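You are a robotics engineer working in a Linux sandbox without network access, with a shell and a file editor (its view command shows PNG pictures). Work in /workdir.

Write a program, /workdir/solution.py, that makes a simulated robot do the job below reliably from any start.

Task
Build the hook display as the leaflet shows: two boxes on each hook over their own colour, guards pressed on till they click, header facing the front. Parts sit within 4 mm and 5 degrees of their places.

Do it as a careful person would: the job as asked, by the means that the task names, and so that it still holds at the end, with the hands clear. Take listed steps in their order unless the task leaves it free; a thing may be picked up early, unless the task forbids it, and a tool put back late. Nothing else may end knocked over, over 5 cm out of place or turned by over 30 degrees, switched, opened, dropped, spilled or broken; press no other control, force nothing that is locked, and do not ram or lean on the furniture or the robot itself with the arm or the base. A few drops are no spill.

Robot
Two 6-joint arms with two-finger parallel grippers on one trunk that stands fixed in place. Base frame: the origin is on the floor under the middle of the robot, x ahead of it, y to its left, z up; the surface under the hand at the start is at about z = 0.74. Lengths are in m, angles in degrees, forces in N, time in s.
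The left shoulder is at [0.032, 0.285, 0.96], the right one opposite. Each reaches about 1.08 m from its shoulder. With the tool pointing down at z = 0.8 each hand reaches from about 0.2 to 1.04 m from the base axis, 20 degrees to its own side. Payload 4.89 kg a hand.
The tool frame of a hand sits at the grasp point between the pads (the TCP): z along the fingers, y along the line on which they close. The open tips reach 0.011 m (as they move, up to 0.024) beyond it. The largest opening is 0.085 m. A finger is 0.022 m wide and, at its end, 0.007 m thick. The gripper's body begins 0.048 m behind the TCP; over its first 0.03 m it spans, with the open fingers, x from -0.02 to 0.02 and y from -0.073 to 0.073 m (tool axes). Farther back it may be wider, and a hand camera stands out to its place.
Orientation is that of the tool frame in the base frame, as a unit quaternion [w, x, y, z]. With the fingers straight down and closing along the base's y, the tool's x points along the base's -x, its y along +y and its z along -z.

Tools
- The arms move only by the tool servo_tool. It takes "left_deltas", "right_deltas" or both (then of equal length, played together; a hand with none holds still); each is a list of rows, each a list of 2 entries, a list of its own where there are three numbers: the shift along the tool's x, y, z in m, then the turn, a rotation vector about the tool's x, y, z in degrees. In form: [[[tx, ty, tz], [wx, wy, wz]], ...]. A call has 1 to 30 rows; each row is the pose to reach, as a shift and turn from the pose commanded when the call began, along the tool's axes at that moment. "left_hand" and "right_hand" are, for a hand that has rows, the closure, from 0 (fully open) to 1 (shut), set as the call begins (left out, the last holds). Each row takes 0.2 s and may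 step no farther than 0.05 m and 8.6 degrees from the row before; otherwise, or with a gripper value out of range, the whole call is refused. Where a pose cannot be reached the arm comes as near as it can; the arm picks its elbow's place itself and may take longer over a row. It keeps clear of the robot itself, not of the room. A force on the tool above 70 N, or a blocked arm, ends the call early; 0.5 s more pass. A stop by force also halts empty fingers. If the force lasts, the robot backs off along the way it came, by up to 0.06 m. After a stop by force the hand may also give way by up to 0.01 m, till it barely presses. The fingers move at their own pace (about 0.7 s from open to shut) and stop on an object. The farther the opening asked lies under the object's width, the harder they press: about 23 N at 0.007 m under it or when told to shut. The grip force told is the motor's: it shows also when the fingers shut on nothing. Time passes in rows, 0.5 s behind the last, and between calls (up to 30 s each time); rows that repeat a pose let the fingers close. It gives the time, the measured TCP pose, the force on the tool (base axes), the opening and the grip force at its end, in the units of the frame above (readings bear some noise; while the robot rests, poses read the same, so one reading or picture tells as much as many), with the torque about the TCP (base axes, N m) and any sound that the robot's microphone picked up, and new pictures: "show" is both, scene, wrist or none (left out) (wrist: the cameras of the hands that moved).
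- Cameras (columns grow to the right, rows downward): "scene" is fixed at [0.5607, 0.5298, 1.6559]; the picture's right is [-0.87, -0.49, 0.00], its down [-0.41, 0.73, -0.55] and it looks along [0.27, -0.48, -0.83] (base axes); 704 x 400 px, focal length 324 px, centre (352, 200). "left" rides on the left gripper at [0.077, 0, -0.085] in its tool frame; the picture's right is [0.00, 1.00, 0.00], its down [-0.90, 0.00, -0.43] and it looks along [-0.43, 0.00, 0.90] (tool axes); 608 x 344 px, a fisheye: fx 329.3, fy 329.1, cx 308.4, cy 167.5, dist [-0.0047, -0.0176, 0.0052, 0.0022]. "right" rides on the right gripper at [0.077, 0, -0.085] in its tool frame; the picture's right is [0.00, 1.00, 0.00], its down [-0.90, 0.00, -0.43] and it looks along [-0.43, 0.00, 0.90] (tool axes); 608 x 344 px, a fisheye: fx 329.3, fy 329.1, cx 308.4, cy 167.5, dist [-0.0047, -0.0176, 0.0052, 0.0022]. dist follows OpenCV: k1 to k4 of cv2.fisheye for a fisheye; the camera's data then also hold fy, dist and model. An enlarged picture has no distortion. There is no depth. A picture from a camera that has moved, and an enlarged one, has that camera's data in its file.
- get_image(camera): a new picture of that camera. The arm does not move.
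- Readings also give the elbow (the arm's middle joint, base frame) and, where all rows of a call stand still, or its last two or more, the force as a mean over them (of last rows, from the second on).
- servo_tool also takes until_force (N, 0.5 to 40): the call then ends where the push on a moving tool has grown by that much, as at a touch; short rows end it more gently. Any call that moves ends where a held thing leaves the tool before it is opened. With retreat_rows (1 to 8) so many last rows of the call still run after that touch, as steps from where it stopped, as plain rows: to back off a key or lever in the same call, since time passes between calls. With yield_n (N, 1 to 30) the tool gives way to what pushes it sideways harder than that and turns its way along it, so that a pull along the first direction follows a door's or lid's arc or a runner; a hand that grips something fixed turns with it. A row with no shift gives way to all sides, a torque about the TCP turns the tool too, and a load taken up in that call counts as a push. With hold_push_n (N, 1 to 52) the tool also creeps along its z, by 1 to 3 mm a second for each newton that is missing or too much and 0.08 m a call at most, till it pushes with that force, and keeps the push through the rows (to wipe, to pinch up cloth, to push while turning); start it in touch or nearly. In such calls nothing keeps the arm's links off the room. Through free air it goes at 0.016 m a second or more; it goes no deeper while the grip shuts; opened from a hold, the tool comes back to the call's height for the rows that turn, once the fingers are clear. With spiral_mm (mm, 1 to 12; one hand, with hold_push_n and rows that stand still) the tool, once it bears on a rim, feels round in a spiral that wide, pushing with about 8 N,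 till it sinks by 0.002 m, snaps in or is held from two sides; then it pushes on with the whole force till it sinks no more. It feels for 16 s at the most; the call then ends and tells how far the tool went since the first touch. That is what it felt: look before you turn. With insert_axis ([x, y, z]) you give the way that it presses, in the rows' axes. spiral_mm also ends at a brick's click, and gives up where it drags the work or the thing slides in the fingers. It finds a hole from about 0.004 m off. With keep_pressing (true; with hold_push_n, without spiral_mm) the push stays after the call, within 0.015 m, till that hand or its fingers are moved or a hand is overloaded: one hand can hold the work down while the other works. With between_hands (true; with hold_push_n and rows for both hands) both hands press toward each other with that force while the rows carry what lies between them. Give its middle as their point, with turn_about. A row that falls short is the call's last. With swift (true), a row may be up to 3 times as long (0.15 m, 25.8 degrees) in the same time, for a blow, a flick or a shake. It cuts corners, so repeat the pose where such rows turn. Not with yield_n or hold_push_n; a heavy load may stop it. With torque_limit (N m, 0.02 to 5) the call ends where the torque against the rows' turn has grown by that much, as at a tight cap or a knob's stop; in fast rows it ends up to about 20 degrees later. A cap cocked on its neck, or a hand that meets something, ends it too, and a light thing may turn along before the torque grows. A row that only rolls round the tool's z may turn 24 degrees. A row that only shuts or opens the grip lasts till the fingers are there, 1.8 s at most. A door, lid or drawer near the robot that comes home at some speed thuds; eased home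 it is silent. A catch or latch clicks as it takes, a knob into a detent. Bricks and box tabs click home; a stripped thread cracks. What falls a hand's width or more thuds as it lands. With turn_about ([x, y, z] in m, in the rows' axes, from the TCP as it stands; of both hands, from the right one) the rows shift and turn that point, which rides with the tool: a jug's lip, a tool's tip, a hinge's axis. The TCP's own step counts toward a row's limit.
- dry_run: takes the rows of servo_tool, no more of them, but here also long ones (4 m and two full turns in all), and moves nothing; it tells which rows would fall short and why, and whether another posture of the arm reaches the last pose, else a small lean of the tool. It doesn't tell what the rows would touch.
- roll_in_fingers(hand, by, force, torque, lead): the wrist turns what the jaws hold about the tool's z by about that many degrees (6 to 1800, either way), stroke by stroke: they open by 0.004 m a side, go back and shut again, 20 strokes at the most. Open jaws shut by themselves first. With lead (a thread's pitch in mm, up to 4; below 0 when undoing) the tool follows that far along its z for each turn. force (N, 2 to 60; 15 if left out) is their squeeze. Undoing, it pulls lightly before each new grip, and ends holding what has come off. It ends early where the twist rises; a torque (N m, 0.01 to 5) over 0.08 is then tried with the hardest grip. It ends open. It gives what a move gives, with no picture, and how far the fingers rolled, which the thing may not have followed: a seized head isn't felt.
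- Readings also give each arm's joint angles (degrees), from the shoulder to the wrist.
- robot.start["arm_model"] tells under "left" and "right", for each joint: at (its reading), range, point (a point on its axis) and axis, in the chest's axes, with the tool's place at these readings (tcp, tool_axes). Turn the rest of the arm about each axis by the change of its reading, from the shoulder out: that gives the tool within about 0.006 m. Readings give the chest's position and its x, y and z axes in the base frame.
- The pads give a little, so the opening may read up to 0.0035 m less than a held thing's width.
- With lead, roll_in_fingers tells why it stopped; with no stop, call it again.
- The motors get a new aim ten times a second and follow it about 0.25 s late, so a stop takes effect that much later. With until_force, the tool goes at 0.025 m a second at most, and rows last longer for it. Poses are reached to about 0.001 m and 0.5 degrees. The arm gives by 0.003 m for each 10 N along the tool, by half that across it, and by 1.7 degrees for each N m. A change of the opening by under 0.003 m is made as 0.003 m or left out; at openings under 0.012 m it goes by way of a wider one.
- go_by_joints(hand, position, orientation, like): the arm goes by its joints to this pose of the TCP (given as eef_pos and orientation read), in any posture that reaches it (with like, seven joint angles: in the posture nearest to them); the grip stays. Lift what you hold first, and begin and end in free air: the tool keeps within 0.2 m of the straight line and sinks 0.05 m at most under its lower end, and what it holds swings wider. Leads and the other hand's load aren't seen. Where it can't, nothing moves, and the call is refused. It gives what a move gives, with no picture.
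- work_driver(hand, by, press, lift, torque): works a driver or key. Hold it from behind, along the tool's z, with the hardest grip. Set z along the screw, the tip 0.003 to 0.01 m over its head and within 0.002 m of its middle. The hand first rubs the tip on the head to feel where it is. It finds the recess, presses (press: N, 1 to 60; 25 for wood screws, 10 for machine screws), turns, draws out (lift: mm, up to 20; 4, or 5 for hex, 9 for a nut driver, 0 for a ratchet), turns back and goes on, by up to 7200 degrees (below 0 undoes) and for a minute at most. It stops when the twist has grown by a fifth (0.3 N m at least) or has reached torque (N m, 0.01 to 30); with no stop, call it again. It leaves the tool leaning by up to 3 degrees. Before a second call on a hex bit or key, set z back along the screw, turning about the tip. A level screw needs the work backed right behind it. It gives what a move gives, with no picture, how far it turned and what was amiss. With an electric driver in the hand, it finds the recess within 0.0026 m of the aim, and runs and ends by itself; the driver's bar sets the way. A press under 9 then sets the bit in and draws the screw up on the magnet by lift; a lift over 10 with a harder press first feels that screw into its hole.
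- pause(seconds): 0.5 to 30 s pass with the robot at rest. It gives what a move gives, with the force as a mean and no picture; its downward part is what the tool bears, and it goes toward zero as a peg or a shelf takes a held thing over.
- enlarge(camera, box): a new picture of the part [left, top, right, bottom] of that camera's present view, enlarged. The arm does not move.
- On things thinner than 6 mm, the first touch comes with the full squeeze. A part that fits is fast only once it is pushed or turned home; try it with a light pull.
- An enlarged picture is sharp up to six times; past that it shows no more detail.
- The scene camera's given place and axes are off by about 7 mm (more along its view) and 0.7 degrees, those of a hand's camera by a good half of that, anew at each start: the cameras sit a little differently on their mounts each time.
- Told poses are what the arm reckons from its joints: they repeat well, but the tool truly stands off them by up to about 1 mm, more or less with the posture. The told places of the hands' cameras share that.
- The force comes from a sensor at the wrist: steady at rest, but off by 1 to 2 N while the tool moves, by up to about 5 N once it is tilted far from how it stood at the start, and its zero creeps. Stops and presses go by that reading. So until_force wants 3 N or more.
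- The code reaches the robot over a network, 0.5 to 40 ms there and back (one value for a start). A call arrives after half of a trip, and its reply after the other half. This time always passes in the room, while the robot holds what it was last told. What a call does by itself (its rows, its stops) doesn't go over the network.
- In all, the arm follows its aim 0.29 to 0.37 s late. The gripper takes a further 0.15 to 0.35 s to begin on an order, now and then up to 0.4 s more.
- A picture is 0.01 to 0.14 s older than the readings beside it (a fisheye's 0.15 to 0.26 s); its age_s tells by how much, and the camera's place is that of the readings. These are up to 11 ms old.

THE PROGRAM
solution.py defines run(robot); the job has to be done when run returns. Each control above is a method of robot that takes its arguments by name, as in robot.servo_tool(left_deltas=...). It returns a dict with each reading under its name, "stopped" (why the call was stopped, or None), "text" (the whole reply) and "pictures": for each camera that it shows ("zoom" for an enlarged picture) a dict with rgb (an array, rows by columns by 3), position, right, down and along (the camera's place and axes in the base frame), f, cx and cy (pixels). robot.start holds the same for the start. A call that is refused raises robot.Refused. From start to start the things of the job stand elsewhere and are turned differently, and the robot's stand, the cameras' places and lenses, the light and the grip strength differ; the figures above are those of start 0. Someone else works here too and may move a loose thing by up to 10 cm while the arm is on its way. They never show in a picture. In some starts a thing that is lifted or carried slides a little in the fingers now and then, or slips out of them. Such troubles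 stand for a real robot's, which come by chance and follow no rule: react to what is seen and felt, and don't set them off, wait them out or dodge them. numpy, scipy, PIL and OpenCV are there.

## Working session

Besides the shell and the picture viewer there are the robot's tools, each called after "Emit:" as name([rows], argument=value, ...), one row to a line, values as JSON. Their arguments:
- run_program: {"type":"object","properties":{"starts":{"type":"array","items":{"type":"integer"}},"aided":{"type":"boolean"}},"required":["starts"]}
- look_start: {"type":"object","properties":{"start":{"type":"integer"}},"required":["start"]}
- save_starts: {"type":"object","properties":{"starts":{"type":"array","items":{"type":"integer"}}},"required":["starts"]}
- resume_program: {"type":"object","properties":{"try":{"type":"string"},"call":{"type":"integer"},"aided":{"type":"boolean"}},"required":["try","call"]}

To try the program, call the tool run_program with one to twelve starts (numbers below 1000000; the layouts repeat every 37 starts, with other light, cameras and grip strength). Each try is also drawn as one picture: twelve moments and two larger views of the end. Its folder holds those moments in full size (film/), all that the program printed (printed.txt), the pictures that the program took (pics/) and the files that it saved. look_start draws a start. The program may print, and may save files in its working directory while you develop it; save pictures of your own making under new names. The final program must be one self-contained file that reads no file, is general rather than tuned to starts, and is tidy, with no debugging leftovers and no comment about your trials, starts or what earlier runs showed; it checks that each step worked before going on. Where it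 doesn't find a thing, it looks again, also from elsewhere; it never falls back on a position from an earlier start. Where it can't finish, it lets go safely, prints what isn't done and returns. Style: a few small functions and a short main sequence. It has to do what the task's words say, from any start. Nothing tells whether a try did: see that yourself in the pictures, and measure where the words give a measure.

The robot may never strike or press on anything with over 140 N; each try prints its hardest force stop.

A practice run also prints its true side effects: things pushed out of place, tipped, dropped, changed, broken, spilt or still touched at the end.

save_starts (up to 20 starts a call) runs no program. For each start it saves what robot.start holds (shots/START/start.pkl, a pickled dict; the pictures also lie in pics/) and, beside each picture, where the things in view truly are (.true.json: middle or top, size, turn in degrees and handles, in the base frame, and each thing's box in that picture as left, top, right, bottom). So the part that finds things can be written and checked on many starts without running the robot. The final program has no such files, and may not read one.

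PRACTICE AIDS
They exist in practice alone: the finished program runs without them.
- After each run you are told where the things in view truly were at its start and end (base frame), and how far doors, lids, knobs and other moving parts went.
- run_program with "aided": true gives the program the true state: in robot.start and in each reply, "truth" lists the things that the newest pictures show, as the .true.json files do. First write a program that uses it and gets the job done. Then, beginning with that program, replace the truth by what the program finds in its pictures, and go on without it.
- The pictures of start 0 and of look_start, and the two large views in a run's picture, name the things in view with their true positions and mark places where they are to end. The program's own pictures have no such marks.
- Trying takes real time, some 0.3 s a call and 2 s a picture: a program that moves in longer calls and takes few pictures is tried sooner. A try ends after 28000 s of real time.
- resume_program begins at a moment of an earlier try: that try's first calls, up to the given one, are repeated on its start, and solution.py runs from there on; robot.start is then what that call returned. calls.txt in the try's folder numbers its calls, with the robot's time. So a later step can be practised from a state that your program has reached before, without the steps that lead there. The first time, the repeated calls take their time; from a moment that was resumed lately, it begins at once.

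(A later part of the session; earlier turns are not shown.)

View /workdir/runs/015_start1/film.png

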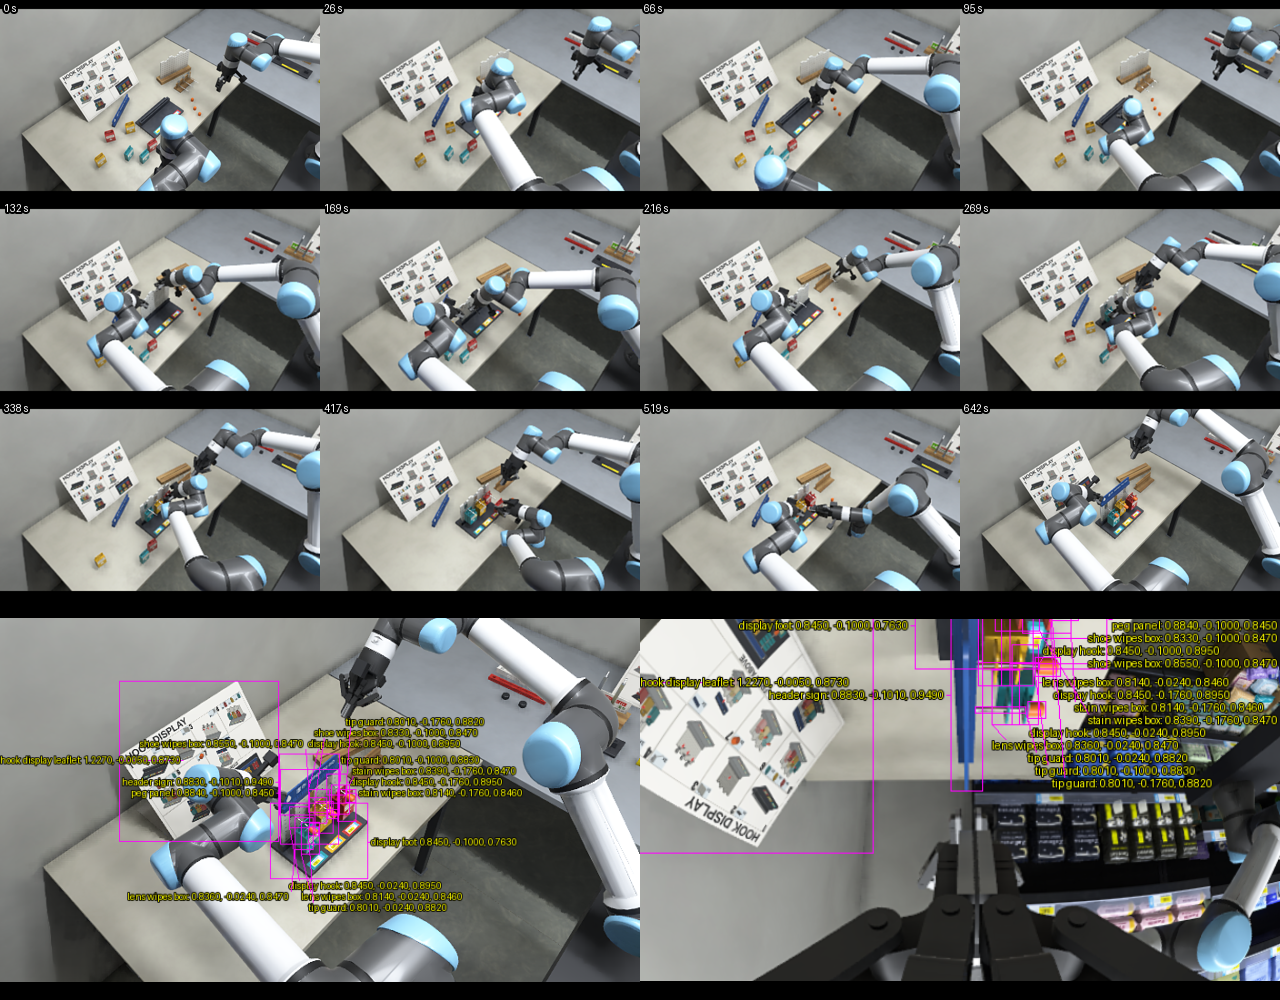

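```bash
cd /workdir && ls && cat mk.sh && wc -l src/*.py && cat src/a_geometry.py src/b_arm.py
```

```text
__pycache__
dev.py
exp.py
fake.py
lib0.py
meas.py
mk.sh
mont.py
pics
plan_dev.py
runs
shots
solution.py
src
start0
v
#!/bin/bash
# mk.sh [final] : builds solution.py from src/
cd /workdir; if [ "$1" = final ]; then cat src/[a-h]_*.py > solution.py; else cat src/[a-h]_*.py src/z_debug.py $1 > solution.py; fi; python3 -m py_compile solution.py && wc -l solution.py
  114 src/a_geometry.py
  213 src/b_arm.py
  132 src/c_parts.py
  271 src/d_vision.py
  250 src/e_world.py
  136 src/f_grips.py
  239 src/g_task.py
   70 src/z_debug.py
 1425 total
"""Builds the hook display: panel, hooks, boxes, guards and header, in the leaflet's order.

Poses are 4x4 matrices in metres. A cuboid is the 4x4 matrix that maps the cube [-1, 1]^3 onto it.
Each part's own frame has x pointing to the back of the finished display, y to the left and z up.
"""
import collections
import functools
import itertools

import cv2
import numpy as np
from scipy.optimize import least_squares
from scipy.spatial import ConvexHull
from scipy.spatial.transform import Rotation

X, Y, Z = np.eye(3)
MM = 0.001
TABLE = 0.74
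norm, inv = np.linalg.norm, np.linalg.inv


class Trouble(Exception):
    """A step did not work."""


# ---------------------------------------------------------------- geometry

def pose(position=(0, 0, 0), rotvec=(0, 0, 0)):
    """One pose, or a stack of poses if the arguments are stacks."""
    position, rotvec = np.broadcast_arrays(np.asarray(position, float), np.asarray(rotvec, float))
    T = np.tile(np.eye(4), position.shape[:-1] + (1, 1))
    T[..., :3, :3] = Rotation.from_rotvec(rotvec.copy()).as_matrix()
    T[..., :3, 3] = position
    return T


def shift(x=0, y=0, z=0):
    """A translation given in millimetres."""
    T = np.eye(4)
    T[:3, 3] = x * MM, y * MM, z * MM
    return T


def turn(axis, degrees):
    return pose(rotvec=np.multiply.outer(np.radians(degrees), axis))


def rotvec_of(T):
    return Rotation.from_matrix(T[..., :3, :3]).as_rotvec()


def apply(T, points):
    return points @ T[..., :3, :3].swapaxes(-1, -2) + (T[..., None, :3, 3] if T.ndim > 2 else T[:3, 3])


def unit(v):
    return v / (norm(v, axis=-1, keepdims=True) + 1e-12)


def apart(A, B):
    """Distance in metres and angle in degrees between two poses."""
    return norm(A[:3, 3] - B[:3, 3]), np.degrees(norm(rotvec_of(inv(A) @ B)))


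def between(A, B, share):
    """Poses on the straight way from A to B."""
    share = np.asarray(share, float)[..., None]
    T = A @ pose(rotvec=share * rotvec_of(inv(A) @ B))
    T[..., :3, 3] = A[:3, 3] + share * (B[:3, 3] - A[:3, 3])
    return T


def block(x0, x1, y0, y1, z0, z1):
    """A cuboid given by its limits in millimetres."""
    half = np.abs([x1 - x0, y1 - y0, z1 - z0]) * MM / 2
    return shift((x0 + x1) / 2, (y0 + y1) / 2, (z0 + z1) / 2) @ np.diag([*half, 1])


def bar(p, q, across, half_across, half_thick, overhang=0.0):
    """A cuboid that runs from p to q."""
    along = unit(q - p)
    third = along[[1, 2, 0]] * across[[2, 0, 1]] - along[[2, 0, 1]] * across[[1, 2, 0]]
    T = np.eye(4)
    T[:3] = np.array([along * (norm(q - p) / 2 + overhang), across * half_across, third * half_thick, (p + q) / 2]).T
    return T


def corners(cuboids):
    return apply(np.reshape(cuboids, (-1, 4, 4)), np.array(list(itertools.product((-1.0, 1.0), repeat=3)))).reshape(-1, 3)


def clearance(a, b, enough=0.03):
    """The least gap between two stacks of cuboids, by separating axes; negative where they overlap."""
    offset = b[None, :, :3, 3] - a[:, None, :3, 3]
    extent = np.abs(a[:, None, :3, :3]).sum(-1) + np.abs(b[:, :3, :3]).sum(-1)
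    i, j = np.nonzero((np.abs(offset) - extent).max(-1) < enough)
    if not len(i):
        return enough
    A, B = a[i, :3, :3], b[j, :3, :3]
    u, v = unit(A.swapaxes(1, 2)), unit(B.swapaxes(1, 2))
    axes = np.concatenate([u, v, np.cross(u[:, :, None], v[:, None]).reshape(-1, 9, 3)], 1)
    axes = np.where(norm(axes, axis=-1, keepdims=True) < 1e-4, u[:, :1], unit(axes))
    gaps = np.abs(axes @ offset[i, j, :, None])[..., 0] - np.abs(axes @ A).sum(-1) - np.abs(axes @ B).sum(-1)
    return min(enough, gaps.max(1).min())


def behind(eye, points, cuboids):
    """For each cuboid and each point, whether the cuboid hides the point from the eye."""
    local = inv(cuboids)
    start = apply(local, eye[None])
    ray = apply(local, points) - start + 1e-12
    near, far = (-np.sign(ray) - start) / ray, (np.sign(ray) - start) / ray
    inside = np.minimum(far.min(-1), 1) - np.maximum(near.max(-1), 0)
    return inside * norm(points - eye, axis=1) > 1.2 * MM

# ---------------------------------------------------------------- the arms

UPPER_ARM, FOREARM, WRIST_ASIDE, WRIST_LINK, HAND_LENGTH = 0.425, 0.392, 0.134, 0.1, 0.242
WIDEST = 0.085
POINT_DOWN = np.diag([-1.0, 1.0, -1.0, 1.0])
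RISES = (0, 0.03, 0.07, 0.12, 0.18, 0.25, 0.33)
MIRROR = np.diag([1.0, -1.0, 1.0, 1.0])
HAND_BODY = np.array([block(-17, 17, -21, 21, -75, -51), block(-22, 22, -44, 44, -105, -72),
                      block(-39, 39, -39, 39, -165, -100), block(-60, -35, -19, 19, -132, -86),
                      shift(84, 0, -103) @ turn(Y, -25.5) @ block(-19, 19, -20, 20, -19, 19),
                      block(38, 75, -8, 8, -136, -108), block(-46, 46, -46, 46, -305, -165)])


def fingertip(gap):
    """How far the fingers reach beyond the TCP at this opening."""
    return np.interp(gap / MM, [0, 26, 50, 60, 66, 85], [24, 23.8, 20.9, 18.8, 17.2, 11]) * MM


@functools.lru_cache(64)
def hand_cuboids(gap):
    half, tip = gap / MM / 2, fingertip(gap) / MM
    root, knuckle = np.array([0, half + 7, tip - 44]) * MM, np.array([0, half + 30, tip - 50]) * MM
    finger = np.array([block(-11, 11, half, half + 7.5, tip - 38, tip - 2), block(-8, 8, half, half + 7.5, tip - 4, tip),
                       block(-9, 9, half + 7, half + 13.5, tip - 45, tip - 6),
                       bar(root, knuckle, X, 0.015, 0.007), bar(root, np.array([0, 0.013, -0.082]), X, 0.02, 0.006),
                       bar(knuckle, np.array([0, 0.058 + 0.1 * gap, -0.067 - 0.3 * gap]), X, 0.017, 0.008, 0.007)])
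    return np.concatenate([finger, MIRROR @ finger, HAND_BODY])


def camera_pose(picture):
    """The pose whose axes are a picture's right, down and along."""
    T = np.eye(4)
    T[:3] = np.array([picture[key] for key in ('right', 'down', 'along', 'position')]).T
    return T


class Arm:
    """One arm: its kinematics, its shape, its camera and its moves."""

    def __init__(self, robot, name):
        self.robot, self.name = robot, name
        self.side = 1 if name == 'left' else -1
        self.base = np.array([0.06, 0.42 * self.side, 0.96])
        self.home = pose([0.5, 0.4 * self.side, 1.1]) @ POINT_DOWN
        self.held, self.grasp, self.held_gap = None, None, 0.0
        self.read(robot.start)
        self.aim = self.tool
        self.lens = robot.start['pictures'][name]
        self.mount = inv(self.tool) @ camera_pose(self.lens)
        self.mount_error, self.white_balance = np.zeros(6), None

    def joints(self, T):
        """Azimuth, shoulder, elbow, hand pitch, hand yaw and roll for a tool pose; None if out of reach."""
        wrist = T[:3, 3] - HAND_LENGTH * T[:3, 2] - self.base
        radius = np.hypot(wrist[0], wrist[1])
        if radius < 0.25:
            return None
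        azimuth = np.arctan2(wrist[1], wrist[0]) + self.side * np.arcsin(WRIST_ASIDE / radius)
        c, s = np.cos(azimuth), np.sin(azimuth)
        x, _, z = (np.array([[c, s, 0], [-s, c, 0], [0, 0, 1]]) @ T[:3, :3]).T
        pitch, yaw = np.arctan2(-z[0], -z[2]), np.arccos(np.clip(-self.side * z[1], -1, 1))
        out = c * wrist[0] + s * wrist[1] - WRIST_LINK * np.cos(pitch)
        up = wrist[2] + WRIST_LINK * np.sin(pitch)
        bend = (out ** 2 + up ** 2 - UPPER_ARM ** 2 - FOREARM ** 2) / (2 * UPPER_ARM * FOREARM)
        if not -0.85 < bend < 0.96:
            return None
        elbow = np.arccos(bend)
        shoulder = np.arctan2(out, up) - np.arctan2(FOREARM * np.sin(elbow), UPPER_ARM + FOREARM * bend)
        link = np.array([np.cos(pitch), 0, -np.sin(pitch)])
        roll = np.arctan2(self.side * link @ np.cross(x, z), -link @ x)
        within = np.degrees([shoulder + elbow - pitch, yaw, roll, pitch])
        if np.any(within < [-20, 17, -170, -110]) or np.any(within > [250, 160, 170, 110]):
            return None
        return np.array([azimuth, shoulder, elbow, pitch, yaw, roll])

    def skeleton(self, q):
        """The arm's sideways axis and its joints' places, from the elbow to the wrist."""
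        azimuth, shoulder, elbow, pitch = q[:4]
        out = np.array([np.cos(azimuth), np.sin(azimuth), 0])
        inward = self.side * np.array([out[1], -out[0], 0])
        a = self.base + UPPER_ARM * (np.sin(shoulder) * out + np.cos(shoulder) * Z)
        b = a + FOREARM * (np.sin(shoulder + elbow) * out + np.cos(shoulder + elbow) * Z)
        c = b + WRIST_ASIDE * inward
        return inward, a, b, c, c + WRIST_LINK * (np.cos(pitch) * out - np.sin(pitch) * Z)

    def tool_at(self, q):
        azimuth, _, _, pitch, yaw, roll = np.degrees(q)
        T = turn(Z, azimuth) @ turn(Y, pitch) @ turn(X, self.side * (yaw - 90)) @ POINT_DOWN @ turn(Z, -self.side * roll)
        T[:3, 3] = self.skeleton(q)[-1] + HAND_LENGTH * T[:3, 2]
        return T

    def links(self, q):
        """Upper arm, forearm and the two wrist housings as cuboids."""
        inward, a, b, c, d = self.skeleton(q)
        return np.array([bar(self.base + 0.138 * inward, a + 0.138 * inward, inward, 0.07, 0.06, 0.06),
                         bar(a, b, inward, 0.062, 0.05, 0.048),
                         bar(b, c, unit(d - c), 0.048, 0.048), bar(c, d, inward, 0.048, 0.048, 0.05)])

    def body(self):
        """The arm and its hand as they stand now."""
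        hand = self.tool @ hand_cuboids(round(self.gap, 3))
        q = self.joints(self.tool)
        return hand if q is None else np.concatenate([hand, self.links(q)])

    def read(self, reply):
        rotation = Rotation.from_quat(np.roll(reply[self.name + '_orientation'], -1))
        self.tool = pose(reply[self.name + '_eef_pos'], rotation.as_rotvec())
        self.force = np.array(reply[self.name + '_ft_force'], float)
        self.gap = float(reply[self.name + '_finger_gap'])
        self.heard = reply['text'].partition('heard:')[2]
        if self.held:
            self.held.pose = self.tool @ self.grasp

    def servo(self, poses, gap=None, **options):
        """Goes through up to 30 poses; returns why it was stopped, or None."""
        steps = inv(self.aim) @ np.array(poses)
        options[self.name + '_deltas'] = np.stack([steps[:, :3, 3], np.degrees(rotvec_of(steps))], 1).tolist()
        if gap is not None:
            options[self.name + '_hand'] = float(np.clip(1 - gap / WIDEST, 0, 1))
        force_before = self.force
        reply = self.robot.servo_tool(**options)
        self.read(reply)
        distance, angle = apart(poses[-1], self.tool)
        stopped = reply['stopped'] or ('fell short' if distance > 0.02 or angle > 5 else None)
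        touching = norm(self.force - force_before) > 3 or norm(self.force) > 7
        self.aim = self.tool if stopped else poses[-1] if touching else between(poses[-1], self.tool, 0.5)
        if self.held and (self.gap < self.held_gap - 2 * MM or 'left the tool' in str(stopped)):
            thing, self.held = self.held, None
            raise Trouble(f'the {thing.kind.name} slipped out of the fingers')
        return stopped

    def follow(self, waypoints, step=0.04, settle=1, **options):
        """Goes along straight lines through the waypoints, at most one step a row, and settles."""
        rows, last = [], self.aim
        for T in waypoints:
            distance, angle = apart(last, T)
            count = int(np.ceil(max(distance / step, angle / 7.5) - 1e-6))
            rows += list(between(last, T, np.arange(1, count + 1) / count)) if count else []
            last = T
        rows += [last] * settle
        for first in range(0, len(rows), 30):
            stopped = self.servo(rows[first:first + 30], **options)
            if stopped:
                return stopped
        return None

    def go(self, waypoints, step=0.04):
        """Follows waypoints through free air and comes to rest."""
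        if stopped := self.follow(waypoints, step, settle=2):
            raise Trouble(f'the {self.name} arm was stopped: {stopped}')

    def set_gap(self, gap):
        self.servo([self.aim], gap)

    def room(self, T, gap, obstacles, load=None):
        """The clearance that the arm, its hand and its load have at a tool pose; negative where it cannot be."""
        q = self.joints(T)
        if q is None:
            return -1.0
        hand, links = T @ hand_cuboids(round(gap, 3)), self.links(q)
        carried = hand[:-1] if load is None else np.concatenate([hand[:-1], T @ load])
        return min(clearance(carried, obstacles), clearance(np.concatenate([hand[-1:], links]), obstacles) - 0.008,
                   2 * clearance(carried, links[:2]))

    def room_along(self, waypoints, gap, obstacles, load=None):
        """The least clearance on the straight lines through the waypoints."""
        least = self.room(waypoints[0], gap, obstacles, load)
        for A, B in zip(waypoints, waypoints[1:]):
            if least < 0:
                break
            count = int(norm(A[:3, 3] - B[:3, 3]) / 0.018) + 1
            for T in between(A, B, np.arange(1, count + 1) / count):
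                least = min(least, self.room(T, gap, obstacles, load))
        return least

    def swing(self, A, B, straight):
        """Poses from A to B that turn the hand by its joints, with the TCP on a straight line if asked."""
        qa, qb = self.joints(A), self.joints(B)
        if qa is None or qb is None:
            return None
        count = int(max(apart(A, B)[0] / 0.03, norm(np.degrees(qb - qa)[[0, 3, 4, 5]]) / 6.5)) + 1
        share = np.arange(1, count + 1) / count
        poses = np.array([self.tool_at(qa + s * (qb - qa)) for s in share])
        if straight:
            poses[:, :3, 3] = between(A, B, share)[:, :3, 3]
        return list(poses)

    def route(self, start, goal, gap, obstacles, load=None, margin=0.016):
        """The lowest free way from start to goal as a list of poses, or None. It may rise and draw in at both ends."""
        ends = [(T[:3, 3], self.room(T, gap, obstacles, load)) for T in (start, goal)]

        def free(T):
            wanted = min(margin, *(room + 0.2 * norm(T[:3, 3] - p) for p, room in ends)) - 0.002
            return self.room(T, gap, obstacles, load) >= max(wanted, -0.01)

        def passable(poses):
            return (poses and all(map(free, poses[::4])) and all(map(free, poses))
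                    and np.abs(np.diff([self.joints(T) for T in poses], axis=0)).max(initial=0) < 0.45)

        @functools.cache
        def escapes(end, up):
            T = (start, goal)[end]
            share = np.linspace(0, 1, 2 + int(up / 0.025))[:, None]
            inward = unit((self.base - T[:3, 3]) * [1, 1, 0])
            ways = (list(pose(share * up * Z + share ** 2 * back * inward) @ T) for back in (0, 0.02, 0.04, 0.08, 0.14, 0.2))
            return list(itertools.islice(filter(passable, ways), 2))

        for rises in sorted(itertools.product(RISES, repeat=2), key=sum):
            for out, home, straight in itertools.product(escapes(0, rises[0]), escapes(1, rises[1]), (True, False)):
                if passable(across := self.swing(out[-1], home[-1], straight)):
                    return out + across + home[::-1]
        return self.route(start, goal, gap, obstacles, load, margin / 2) if margin > 0.005 else None
```

```bash
cd /workdir && cat src/c_parts.py src/d_vision.py
```

```text
# ---------------------------------------------------------------- the parts

def slab(*limits, bevel=0):
    """The corners of a cuboid given in millimetres, with its edges bevelled if asked."""
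    insets = bevel * np.kron(1 - np.eye(3), [1, -1]) if bevel else np.zeros((1, 6))
    return corners([block(*(limits + inset)) for inset in insets])


def lathe(*rings):
    """A round solid about z from (height, radius) rings in millimetres."""
    angles = np.radians(np.arange(10, 360, 20))
    return np.array([(r * np.cos(a), r * np.sin(a), z) for z, r in rings for a in angles]) * MM


def rectangle(width, height):
    return np.array([(-width, -height, 0), (width, -height, 0), (width, height, 0), (-width, height, 0)]) * MM / 2


class Kind:
    """The shape of a part: convex solids for collisions, and points along its edges for finding it in pictures.

    marks are printed or cut outlines, each a pose whose z is the face's normal and a polygon in that pose.
    downs are the directions that can point down when it lies on the table; twins is its symmetry about z.
    least is the share of its edges that pictures must show for it to count as seen.
    """

    def __init__(self, name, colour, solids, marks=(), spacing=6, downs=(-Z,), twins=1, least=0.45):
        self.name, self.colour, self.spacing, self.least = name, colour, spacing * MM, least
        self.twins = turn(Z, np.arange(twins) * 360 / twins)
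        self.cuboids = np.array([block(*np.stack([s.min(0), s.max(0)], 1).ravel() / MM) for s in solids])
        self.hull = ConvexHull(np.concatenate(solids))
        self.centre = (self.hull.min_bound + self.hull.max_bound) / 2
        self.postures = [self.standing(down) for down in downs]
        edges = [edge + (part,) for part, solid in enumerate(solids) for edge in self.edges_of(solid)]
        for T, polygon in marks:
            outline = apply(T, polygon)
            edges += [(a, b, T[:3, 2], T[:3, 2], True, -1) for a, b in zip(outline, np.roll(outline, 1, 0))]
        samples = [(a + (b - a) * (k + 0.5) / count, unit(b - a), (m, n), sharp, part) for a, b, m, n, sharp, part in edges
                   for count in [max(1, int(norm(b - a) / self.spacing))] for k in range(count)]
        samples = [s for s in samples if not self.covered(s[0], s[2], s[4])]
        order = np.random.default_rng(0).permutation(len(samples))
        self.points, self.tangents, self.normals, self.sharp, self.part = (np.array(c)[order] for c in zip(*samples))

    @staticmethod
    def edges_of(solid):
        hull = ConvexHull(solid)
        for i, (face, neighbours) in enumerate(zip(hull.simplices, hull.neighbors)):
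            for k, j in enumerate(neighbours):
                m, n = hull.equations[[i, j], :3]
                if i < j and m @ n < 0.999:
                    yield (*solid[np.delete(face, k)], m, n, m @ n < 0.6)

    def covered(self, point, normals, part):
        """Whether another solid of this part joins on at an edge point."""
        probes = point + 0.3 * MM * np.array([normals[0] - normals[1] / 2, normals[1] - normals[0] / 2])
        inside = np.abs(apply(inv(self.cuboids), probes)).max(-1).min(-1) < 1
        return part >= 0 and np.delete(inside, part).any()

    def showing(self, eye, samples):
        """Which edge samples are outlines or creases for an eye, or a stack of eyes, in the part's frame."""
        normals = self.normals[samples]
        first, second = (eye @ n.T > (n * self.points[samples]).sum(-1) for n in (normals[:, 0], normals[:, 1]))
        return (first != second) | (first & second & self.sharp[samples])

    def standing(self, down):
        """The pose in which the part lies on the plane z = 0 with about this direction pointing down."""
        face = self.hull.equations[np.argmax(self.hull.equations[:, :3] @ down)]
        axis = np.cross(face[:3], -Z)
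        T = pose(rotvec=unit(axis if norm(axis) > 1e-6 else Y) * np.arccos(np.clip(-face[2], -1, 1)))
        T[:3, 3] = -apply(T, self.centre) * [1, 1, 0] - face[3] * Z
        return T


def on_faces(half_thickness, y, z):
    """Poses for marks on a part's front and back face; their x is the part's y or -y, their y is up."""
    return [turn(Z, a) @ shift(half_thickness, y, z) @ turn(Z, 90) @ turn(X, 90) for a in (0, 180)]


def box_kind(colour):
    hole = np.array([(-7, 0, 0), (7, 0, 0), (7, 7, 0), (0, 13.5, 0), (-7, 7, 0)]) * MM
    tab = np.concatenate([slab(-1.25, 1.25, -22, 22, 70, 90), slab(-1.25, 1.25, -18, 18, 70, 94)])
    return Kind(colour + ' box', colour, [slab(-11, 11, -25, 25, 0, 70), tab],
                [(T, rectangle(42.5, 25.5)) for T in on_faces(11, 0, 51.2)] + [(T, hole) for T in on_faces(1.25, 0, 75)],
                downs=(-Z, X, Y), twins=2)


HOOK_PLACES = (76, 0, -76)
LABELS = [shift(-58.2, y, 16.7) for y in HOOK_PLACES]
ROD_TIP = np.array([-84.5, 0, -31]) * MM
BOXES = {colour: box_kind(colour) for colour in ('teal', 'yellow', 'red')}
FOOT = Kind('foot', 'dark', [slab(-78, 78, -128, 128, 0, 16, bevel=1.6), slab(29, 51, -122, 122, 16, 46)],
            [(T, rectangle(28.4, 62.5)) for T in LABELS], spacing=8)
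PANEL = Kind('panel', 'any', [slab(-3, 3, -114, 114, 0, 157)]
             + [slab(-3, 3, s * a, s * b, 157, 165) for s in (1, -1) for a, b in ((10.7, 65.3), (86.7, 114))]
             + [slab(-3, 3, s * 25, s * 51, 165, 179) for s in (1, -1)],
             [(T, rectangle(3.6, 3.6)) for column in range(12) for row in range(7)
              for T in on_faces(3, 18.43 * (column - 5.5), 145.4 - 18 * row)], downs=(X,), twins=2)
HOOK = Kind('hook', 'any', [slab(-6.5, -3.5, -10, 10, -39, -3), slab(-6.5, 6.5, -10, 10, -3, 0), slab(3.5, 6.5, -10, 10, -22, -3),
                            apply(shift(z=-31) @ turn(Y, -90), lathe((6.5, 2.5), (82, 2.5), (84.5, 1)))],
            spacing=4, downs=(-Z, Y, -Y, Z - 0.3 * X, X), least=0.55)
GUARD = Kind('guard', 'orange', [lathe((0, 9), (17.5, 9), (20, 7))],
             [(turn(X, 180), lathe((0, 4.2))[::2])], spacing=4, downs=(-Z, X, Z), twins=24)
HEADER = Kind('header', 'blue', [slab(-9, 9, -110, 110, 0, 18),
                                 np.concatenate([slab(-2, 2, -110, 110, 18, 50), slab(-2, 2, -104, 104, 18, 56)])],
              spacing=8, downs=(-Z, X + 0.2 * Z), twins=2)
HOLDER = Kind('panel holder', 'wood', [slab(-30, 30, -125, 125, 0, 26)], spacing=8, twins=2, least=0.5)
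REST = Kind('hook rest', 'wood', [slab(-29, 29, -75, 75, 0, 8), slab(8, 14, -75, 75, 8, 56)])
LEAFLET = Kind('leaflet', 'any', [slab(0, 3, -210, 210, 0, 297)], spacing=12)


class Thing:
    """A part and where it is believed to be."""

    def __init__(self, kind, place):
        self.kind, self.pose = kind, place
        self.on_display = False

    def cuboids(self):
        return self.pose @ self.kind.cuboids

    def centre(self):
        return apply(self.pose, self.kind.centre)

    def centred(self):
        """The part's own axes at its centre."""
        return self.pose @ pose(self.kind.centre)

    def outline(self):
        """A few points spread over the part's edges."""
        return apply(self.pose, self.kind.points[self.kind.part >= 0][:40])


# ---------------------------------------------------------------- seeing

#            hue (degrees), saturation, brightness
COLOURS = {'red': ((-18, 11), (0.38, 1), (0.1, 1)), 'orange': ((15, 30), (0.58, 1), (0.2, 1)),
           'wood': ((26, 40), (0.3, 0.62), (0.15, 1)), 'yellow': ((38, 56), (0.5, 1), (0.15, 1)),
           'teal': ((170, 199), (0.33, 1), (0.1, 1)), 'blue': ((208, 228), (0.46, 1), (0.08, 1)),
           'dark': ((-30, 330), (0, 0.5), (0, 0.48)), 'any': ((-30, 330), (0, 1), (0, 1))}
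DIRECTIONS = 12


def sample(image, pixels):
    """Interpolated values of an image at an (n, m, 2) array of pixel positions."""
    return cv2.remap(image, pixels.astype(np.float32), None, cv2.INTER_LINEAR)


def white_balance(rgb):
    """Gains that take out a camera's colour cast, from a picture that shows mostly the pale table."""
    pale = (rgb[..., 1] > np.median(rgb[..., 1])) & (rgb.min(2) > 0.7 * rgb.max(2))
    table = np.median(rgb[pale], axis=0)
    return (np.array([1, 1, 0.925]) * table[1] / table).astype(np.float32)


class View:
    """A picture from a hand's camera, with its edges and colours."""

    def __init__(self, picture, arm, robot_body):
        self.arm = arm
        self.robot_body = robot_body[norm(robot_body[:, :3, 3] - picture['position'], axis=1) > 0.045]
        self.f, self.middle = picture['f'], np.array([picture['cx'], picture['cy']]) - 0.5
        self.told = camera_pose(picture)
        rgb = cv2.GaussianBlur(np.asarray(picture['rgb'], np.float32) / 255, (0, 0), 0.9)
        if arm.white_balance is None:
            arm.white_balance = white_balance(rgb)
        rgb = np.minimum(rgb * arm.white_balance, 1)
        self.size = np.array(rgb.shape[1::-1])
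        self.hsv = cv2.cvtColor(rgb, cv2.COLOR_RGB2HSV)
        self.hsv[..., 0] = (self.hsv[..., 0] + 30) % 360 - 30
        self.lab = cv2.cvtColor(rgb, cv2.COLOR_RGB2LAB)
        dx, dy = (cv2.Sobel(self.lab, cv2.CV_32F, *order, scale=1 / 8) for order in ((1, 0), (0, 1)))
        xx, xy, yy = (dx * dx).sum(2), (dx * dy).sum(2), (dy * dy).sum(2)
        angle = np.arctan2(2 * xy, xx - yy) / 2
        strength = np.sqrt((xx + yy + np.hypot(xx - yy, 2 * xy)) / 2)
        self.noise = max(0.2, float(np.percentile(strength, 40)))
        slopes = [(100 * strength * f(angle)).astype(np.int16) for f in (np.cos, np.sin)]
        self.edges = cv2.Canny(*slopes, 250 * self.noise, 450 * self.noise, L2gradient=True) > 0
        self.edge_direction = (angle / np.pi + 0.5) * DIRECTIONS
        self.distances = {}

    def camera(self, mount_error=None):
        error = self.arm.mount_error if mount_error is None else mount_error
        return self.told @ pose(error[:3], error[3:])

    def project(self, points, mount_error=None):
        """Pixel positions of points, and the size of a pixel at each of them."""
        local = apply(inv(self.camera(mount_error)), points)
        scale = np.maximum(local[..., 2], 0.01) / self.f
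        return local[..., :2] / scale[..., None] + self.middle, scale

    def sees(self, points, cuboids):
        """Which points are in the picture and hidden neither by the robot nor by the cuboids."""
        pixels, _ = self.project(points)
        seen = np.all((pixels > 3) & (pixels < self.size - 4), axis=1)
        seen[seen] = ~behind(self.camera()[:3, 3], points[seen], np.concatenate([self.robot_body, cuboids])).any(0)
        return seen

    def mask(self, colour):
        return cv2.inRange(self.hsv, *np.array(COLOURS[colour], float).T).astype(np.float32) / 255

    def edge_distances(self, colour):
        """For each direction, every pixel's distance to the nearest such edge beside that colour."""
        if colour not in self.distances:
            near = cv2.dilate(cv2.medianBlur(self.mask(colour), 3), np.ones((5, 5))) > 0
            maps = []
            for k in range(DIRECTIONS):
                aligned = np.abs((self.edge_direction - k + DIRECTIONS / 2) % DIRECTIONS - DIRECTIONS / 2) < 1.2
                maps.append(cv2.distanceTransform((~(self.edges & near & aligned)).astype(np.uint8), cv2.DIST_L2, 3))
            self.distances[colour] = np.minimum(maps, 255).astype(np.uint8)
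        return self.distances[colour]


def visible_samples(kind, place, view, others):
    """The edge samples of a part that this view shows."""
    eye = apply(inv(place), view.camera()[:3, 3])
    samples = np.flatnonzero(kind.showing(eye, slice(None)))
    own = behind(eye, kind.points[samples], kind.cuboids) & (np.arange(len(kind.cuboids))[:, None] != kind.part[samples])
    samples = samples[~own.any(0)]
    return samples[view.sees(apply(place, kind.points[samples]), others)]


def likeness(kind, places, sights, width):
    """For each candidate pose, the share of the part's edges that the pictures show, to within width."""
    hits, total = np.zeros(len(places)), np.zeros(len(places))
    for view, samples in sights:
        local = (inv(view.camera()) @ places).astype(np.float32)
        points = apply(local, kind.points[samples].astype(np.float32))
        tangents = kind.tangents[samples].astype(np.float32) @ local[:, :3, :3].swapaxes(1, 2)
        depth = np.maximum(points[..., 2], 0.01)
        x, y = points[..., 0] / depth, points[..., 1] / depth
        angle = np.arctan2(tangents[..., 1] - y * tangents[..., 2], tangents[..., 0] - x * tangents[..., 2])
        u, v = (np.rint(c * view.f + m).astype(int) for c, m in zip((x, y), view.middle))
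        shown = kind.showing(inv(local)[:, :3, 3], samples) & (u >= 0) & (u < view.size[0]) & (v >= 0) & (v < view.size[1])
        direction = np.rint(angle * (DIRECTIONS / np.pi)).astype(int) % DIRECTIONS
        distance = view.edge_distances(kind.colour)[direction, v * shown, u * shown]
        hits += (shown * np.maximum(0, 1 - (distance / (width * view.f / depth + 1.5)) ** 2)).sum(1)
        total += shown.sum(1)
    return hits / (total + 3)


def nudged(place, steps, frame):
    """The pose after small shifts along the axes of a frame and turns about them."""
    return frame @ pose(steps[..., :3], steps[..., 3:]) @ inv(frame) @ place


def freedom(x=0.0, y=0.0, z=0.0, about_x=0.0, about_y=0.0, about_z=0.0):
    """How far a pose may be off, in millimetres and degrees."""
    return np.concatenate([np.array([x, y, z]) * MM, np.radians([about_x, about_y, about_z])]) + 1e-6


def search(kind, place, views, others, spread, frame, tries=300):
    """The pose near this one that fits the pictures best, by a shrinking random search."""
    rng = np.random.default_rng(1)
    mean, covariance = np.zeros(6), np.diag(spread ** 2)
    for width in np.geomspace(max(1.5 * MM, 0.7 * spread[:3].max()), 0.8 * MM, 4):
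        now = nudged(place, mean, frame)
        sights = [(view, visible_samples(kind, now, view, others)[:110]) for view in views]
        for _ in range(2):
            steps = np.vstack([mean, rng.multivariate_normal(mean, covariance, tries)])
            scores = likeness(kind, nudged(place, steps, frame), sights, width) - 0.004 * ((steps / spread) ** 2).sum(1)
            best = steps[np.argsort(-scores)[:tries // 15]]
            mean, covariance = best[:3].mean(0), 0.25 * covariance + 0.9 * np.cov(best.T)
    return nudged(place, mean, frame)


def matches(kind, place, view, others, reach):
    """Pairs the part's visible edge samples with the nearest strong edges across them in the picture."""
    samples = visible_samples(kind, place, view, others)
    if len(samples) < 3:
        return None
    points = kind.points[samples]
    pixels, scale = view.project(apply(place, points))
    along = unit(view.project(apply(place, points + MM * kind.tangents[samples]))[0] - pixels)
    across = along[:, ::-1] * [1, -1]
    offsets = np.linspace(-1, 1, 25) * (reach / scale[:, None] + 2)
    line = pixels[:, None] + offsets[..., None] * across[:, None]
    slope = norm(sum(sample(view.lab, line + (0.7 * across + t * along)[:, None])
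                     - sample(view.lab, line - (0.7 * across - t * along)[:, None]) for t in (-1, 0, 1)), axis=-1) / 4.2
    peaks = (slope[:, 1:-1] > slope[:, :-2]) & (slope[:, 1:-1] >= slope[:, 2:]) & (slope[:, 1:-1] > 2.5 * view.noise)
    rank = peaks * np.sqrt(slope[:, 1:-1]) * np.exp(-1.2 * np.linspace(-1, 1, 25)[1:-1] ** 2)
    rows = np.flatnonzero(peaks.any(1))
    best = rank[rows].argmax(1) + 1
    left, top, right = (slope[rows, best + k] for k in (-1, 0, 1))
    offset = offsets[rows, best] + (offsets[rows, 1] - offsets[rows, 0]) * (right - left) / (2 * (2 * top - left - right))
    weight = across[rows] / np.hypot(0.6, 0.25 * MM / scale[rows, None])
    return view, points[rows], pixels[rows] + offset[:, None] * across[rows], weight


def misfit(pairs, place, mount_error=None):
    """Robust residuals of matched edge samples."""
    view, points, pixels, weight = pairs
    error = ((view.project(apply(place, points), mount_error)[0] - pixels) * weight).sum(1)
    return 0.5 * np.sign(error) * np.sqrt(np.log1p(error ** 2))


def refine(kind, place, views, others, spread, frame):
    """Fits a nearly right pose to the edges with sub-pixel precision."""
    step = np.zeros(6)
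    for reach in (1.6 * MM, 0.9 * MM):
        now = nudged(place, step * spread, frame)
        found = [pairs for view in views if (pairs := matches(kind, now, view, others, reach))]
        step = least_squares(lambda s: np.concatenate(
            [s] + [misfit(pairs, nudged(place, s * spread, frame)) for pairs in found]), step, max_nfev=12).x
    return nudged(place, step * spread, frame)


def quality(kind, place, views, others):
    """The share of the part's visible edges that are found just where they should be."""
    sights = [(view, visible_samples(kind, place, view, others)) for view in views]
    return likeness(kind, place[None], sights, 0.8 * MM)[0]


def fit(kind, place, views, others, spread, frame=None):
    """The best pose near this one and its quality. The spread is about the part's centre, or in the given frame."""
    frame = pose(apply(place, kind.centre)) if frame is None else frame
    place = refine(kind, search(kind, place, views, others, spread, frame), views, others, spread, frame)
    return place, quality(kind, place, views, others)


def calibrate(arms, foot, views, others):
    """Fits the foot's pose and how each hand's camera sits on its mount to pictures of the foot."""
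    spread = np.concatenate([freedom(30, 30, about_z=10)] + [freedom(4, 4, 6, 0.4, 0.4, 0.4)] * len(arms))
    start, found = foot.pose, []

    def unpack(values):
        steps = (values * spread).reshape(-1, 6)
        return nudged(start, steps[0], start), dict(zip(arms, steps[1:]))

    def residuals(values):
        place, errors = unpack(values)
        return np.concatenate([values] + [misfit(pairs, place, errors[pairs[0].arm]) for pairs in found])

    for view in views:
        seen, score = fit(FOOT, start, [view], others, freedom(7, 7, 6, 0.5, 0.5, 1))
        if score > 0.4:
            found.append(matches(FOOT, seen, view, others, MM))
    values = least_squares(residuals, np.concatenate([np.zeros(6)] + [arm.mount_error for arm in arms]) / spread).x
    foot.pose, errors = unpack(values)
    for arm in arms:
        arm.mount_error = errors[arm]
    return len(found)


ON_TABLE = freedom(5, 5, about_z=7)
ASKEW = freedom(5, 5, 5, 9, 9, 9)


def coloured(kind, spots, views, others):
    """The spots that show the part's colour in most of the views that see them."""
    hits = np.array([sample(cv2.dilate(cv2.medianBlur(view.mask(kind.colour), 3), np.ones((9, 9))),
                            view.project(spots)[0][None])[0] > 0.5 for view in views])
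    chosen = np.flatnonzero(hits.any(0))
    seen = np.array([view.sees(spots[chosen], others) for view in views])
    return chosen[(hits[:, chosen] & seen).sum(0) > 0.6 * seen.sum(0) + 0.3]


def guesses(kind, spots, views, others, postures, yaws):
    """Poses on the spots that roughly fit the pictures, the best first and no two alike."""
    found = []
    for posture in postures:
        chosen = spots[coloured(kind, spots + apply(posture, kind.centre), views, others)]
        upright = abs(posture[2, 2]) > 0.99
        turns = turn(Z, [yaw for yaw in yaws if not upright or yaw < 360 / len(kind.twins)]) @ posture
        for cell in np.unique(chosen[:, :2] // 0.08, axis=0):
            near = chosen[np.all(chosen[:, :2] // 0.08 == cell, axis=1)]
            centres = near + apply(posture, kind.centre)
            sights = [(view, np.arange(min(150, len(kind.points)))) for view in views
                      if view.sees(centres, others).mean() > 0.4]
            places = (pose(near)[:, None] @ turns).reshape(-1, 4, 4)
            scores = likeness(kind, places, sights, 5 * MM) * len(sights) / (len(sights) + 0.2)
            found += [(scores[i], places[i]) for i in np.argsort(-scores)[:40]]
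    best = []
    for score, place in sorted(found, key=lambda item: -item[0]):
        if len(best) < 12 and not any(alike(kind, place, other, 0.02, 25) for other in best):
            best.append(place)
    return best


def alike(kind, A, B, distance, angle):
    """Whether two poses of a part are within a distance and an angle of each other, allowing for its symmetry."""
    if norm(apply(A, kind.centre) - apply(B, kind.centre)) > distance:
        return False
    return np.degrees(norm(rotvec_of(inv(A) @ B @ kind.twins), axis=1).min()) < angle + 180 / 24 * (len(kind.twins) > 2)


def find(kind, spots, views, others, count=1, postures=None, yaws=range(0, 360, 12)):
    """Up to count things of a kind that lie on the spots, the surest first."""
    rough = guesses(kind, spots, views, others, postures or kind.postures, yaws)
    fitted = [fit(kind, place, views, others, ON_TABLE) for place in rough[:3 + 3 * count]]
    found = []
    for place, score in sorted(fitted, key=lambda item: -item[1]):
        if len(found) < count and score > kind.least and clearance(place @ kind.cuboids, others) > -5 * MM:
            found.append(Thing(kind, place))
            others = np.concatenate([others, place @ kind.cuboids])
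    return found


def spots_in(frame, x0, x1, y0, y1, step=6):
    """A grid of points on the table, with limits in millimetres from a frame."""
    x, y = np.meshgrid(np.arange(x0, x1, step), np.arange(y0, y1, step))
    return apply(frame, np.stack([x.ravel(), y.ravel(), np.zeros(x.size)], 1) * MM)
```

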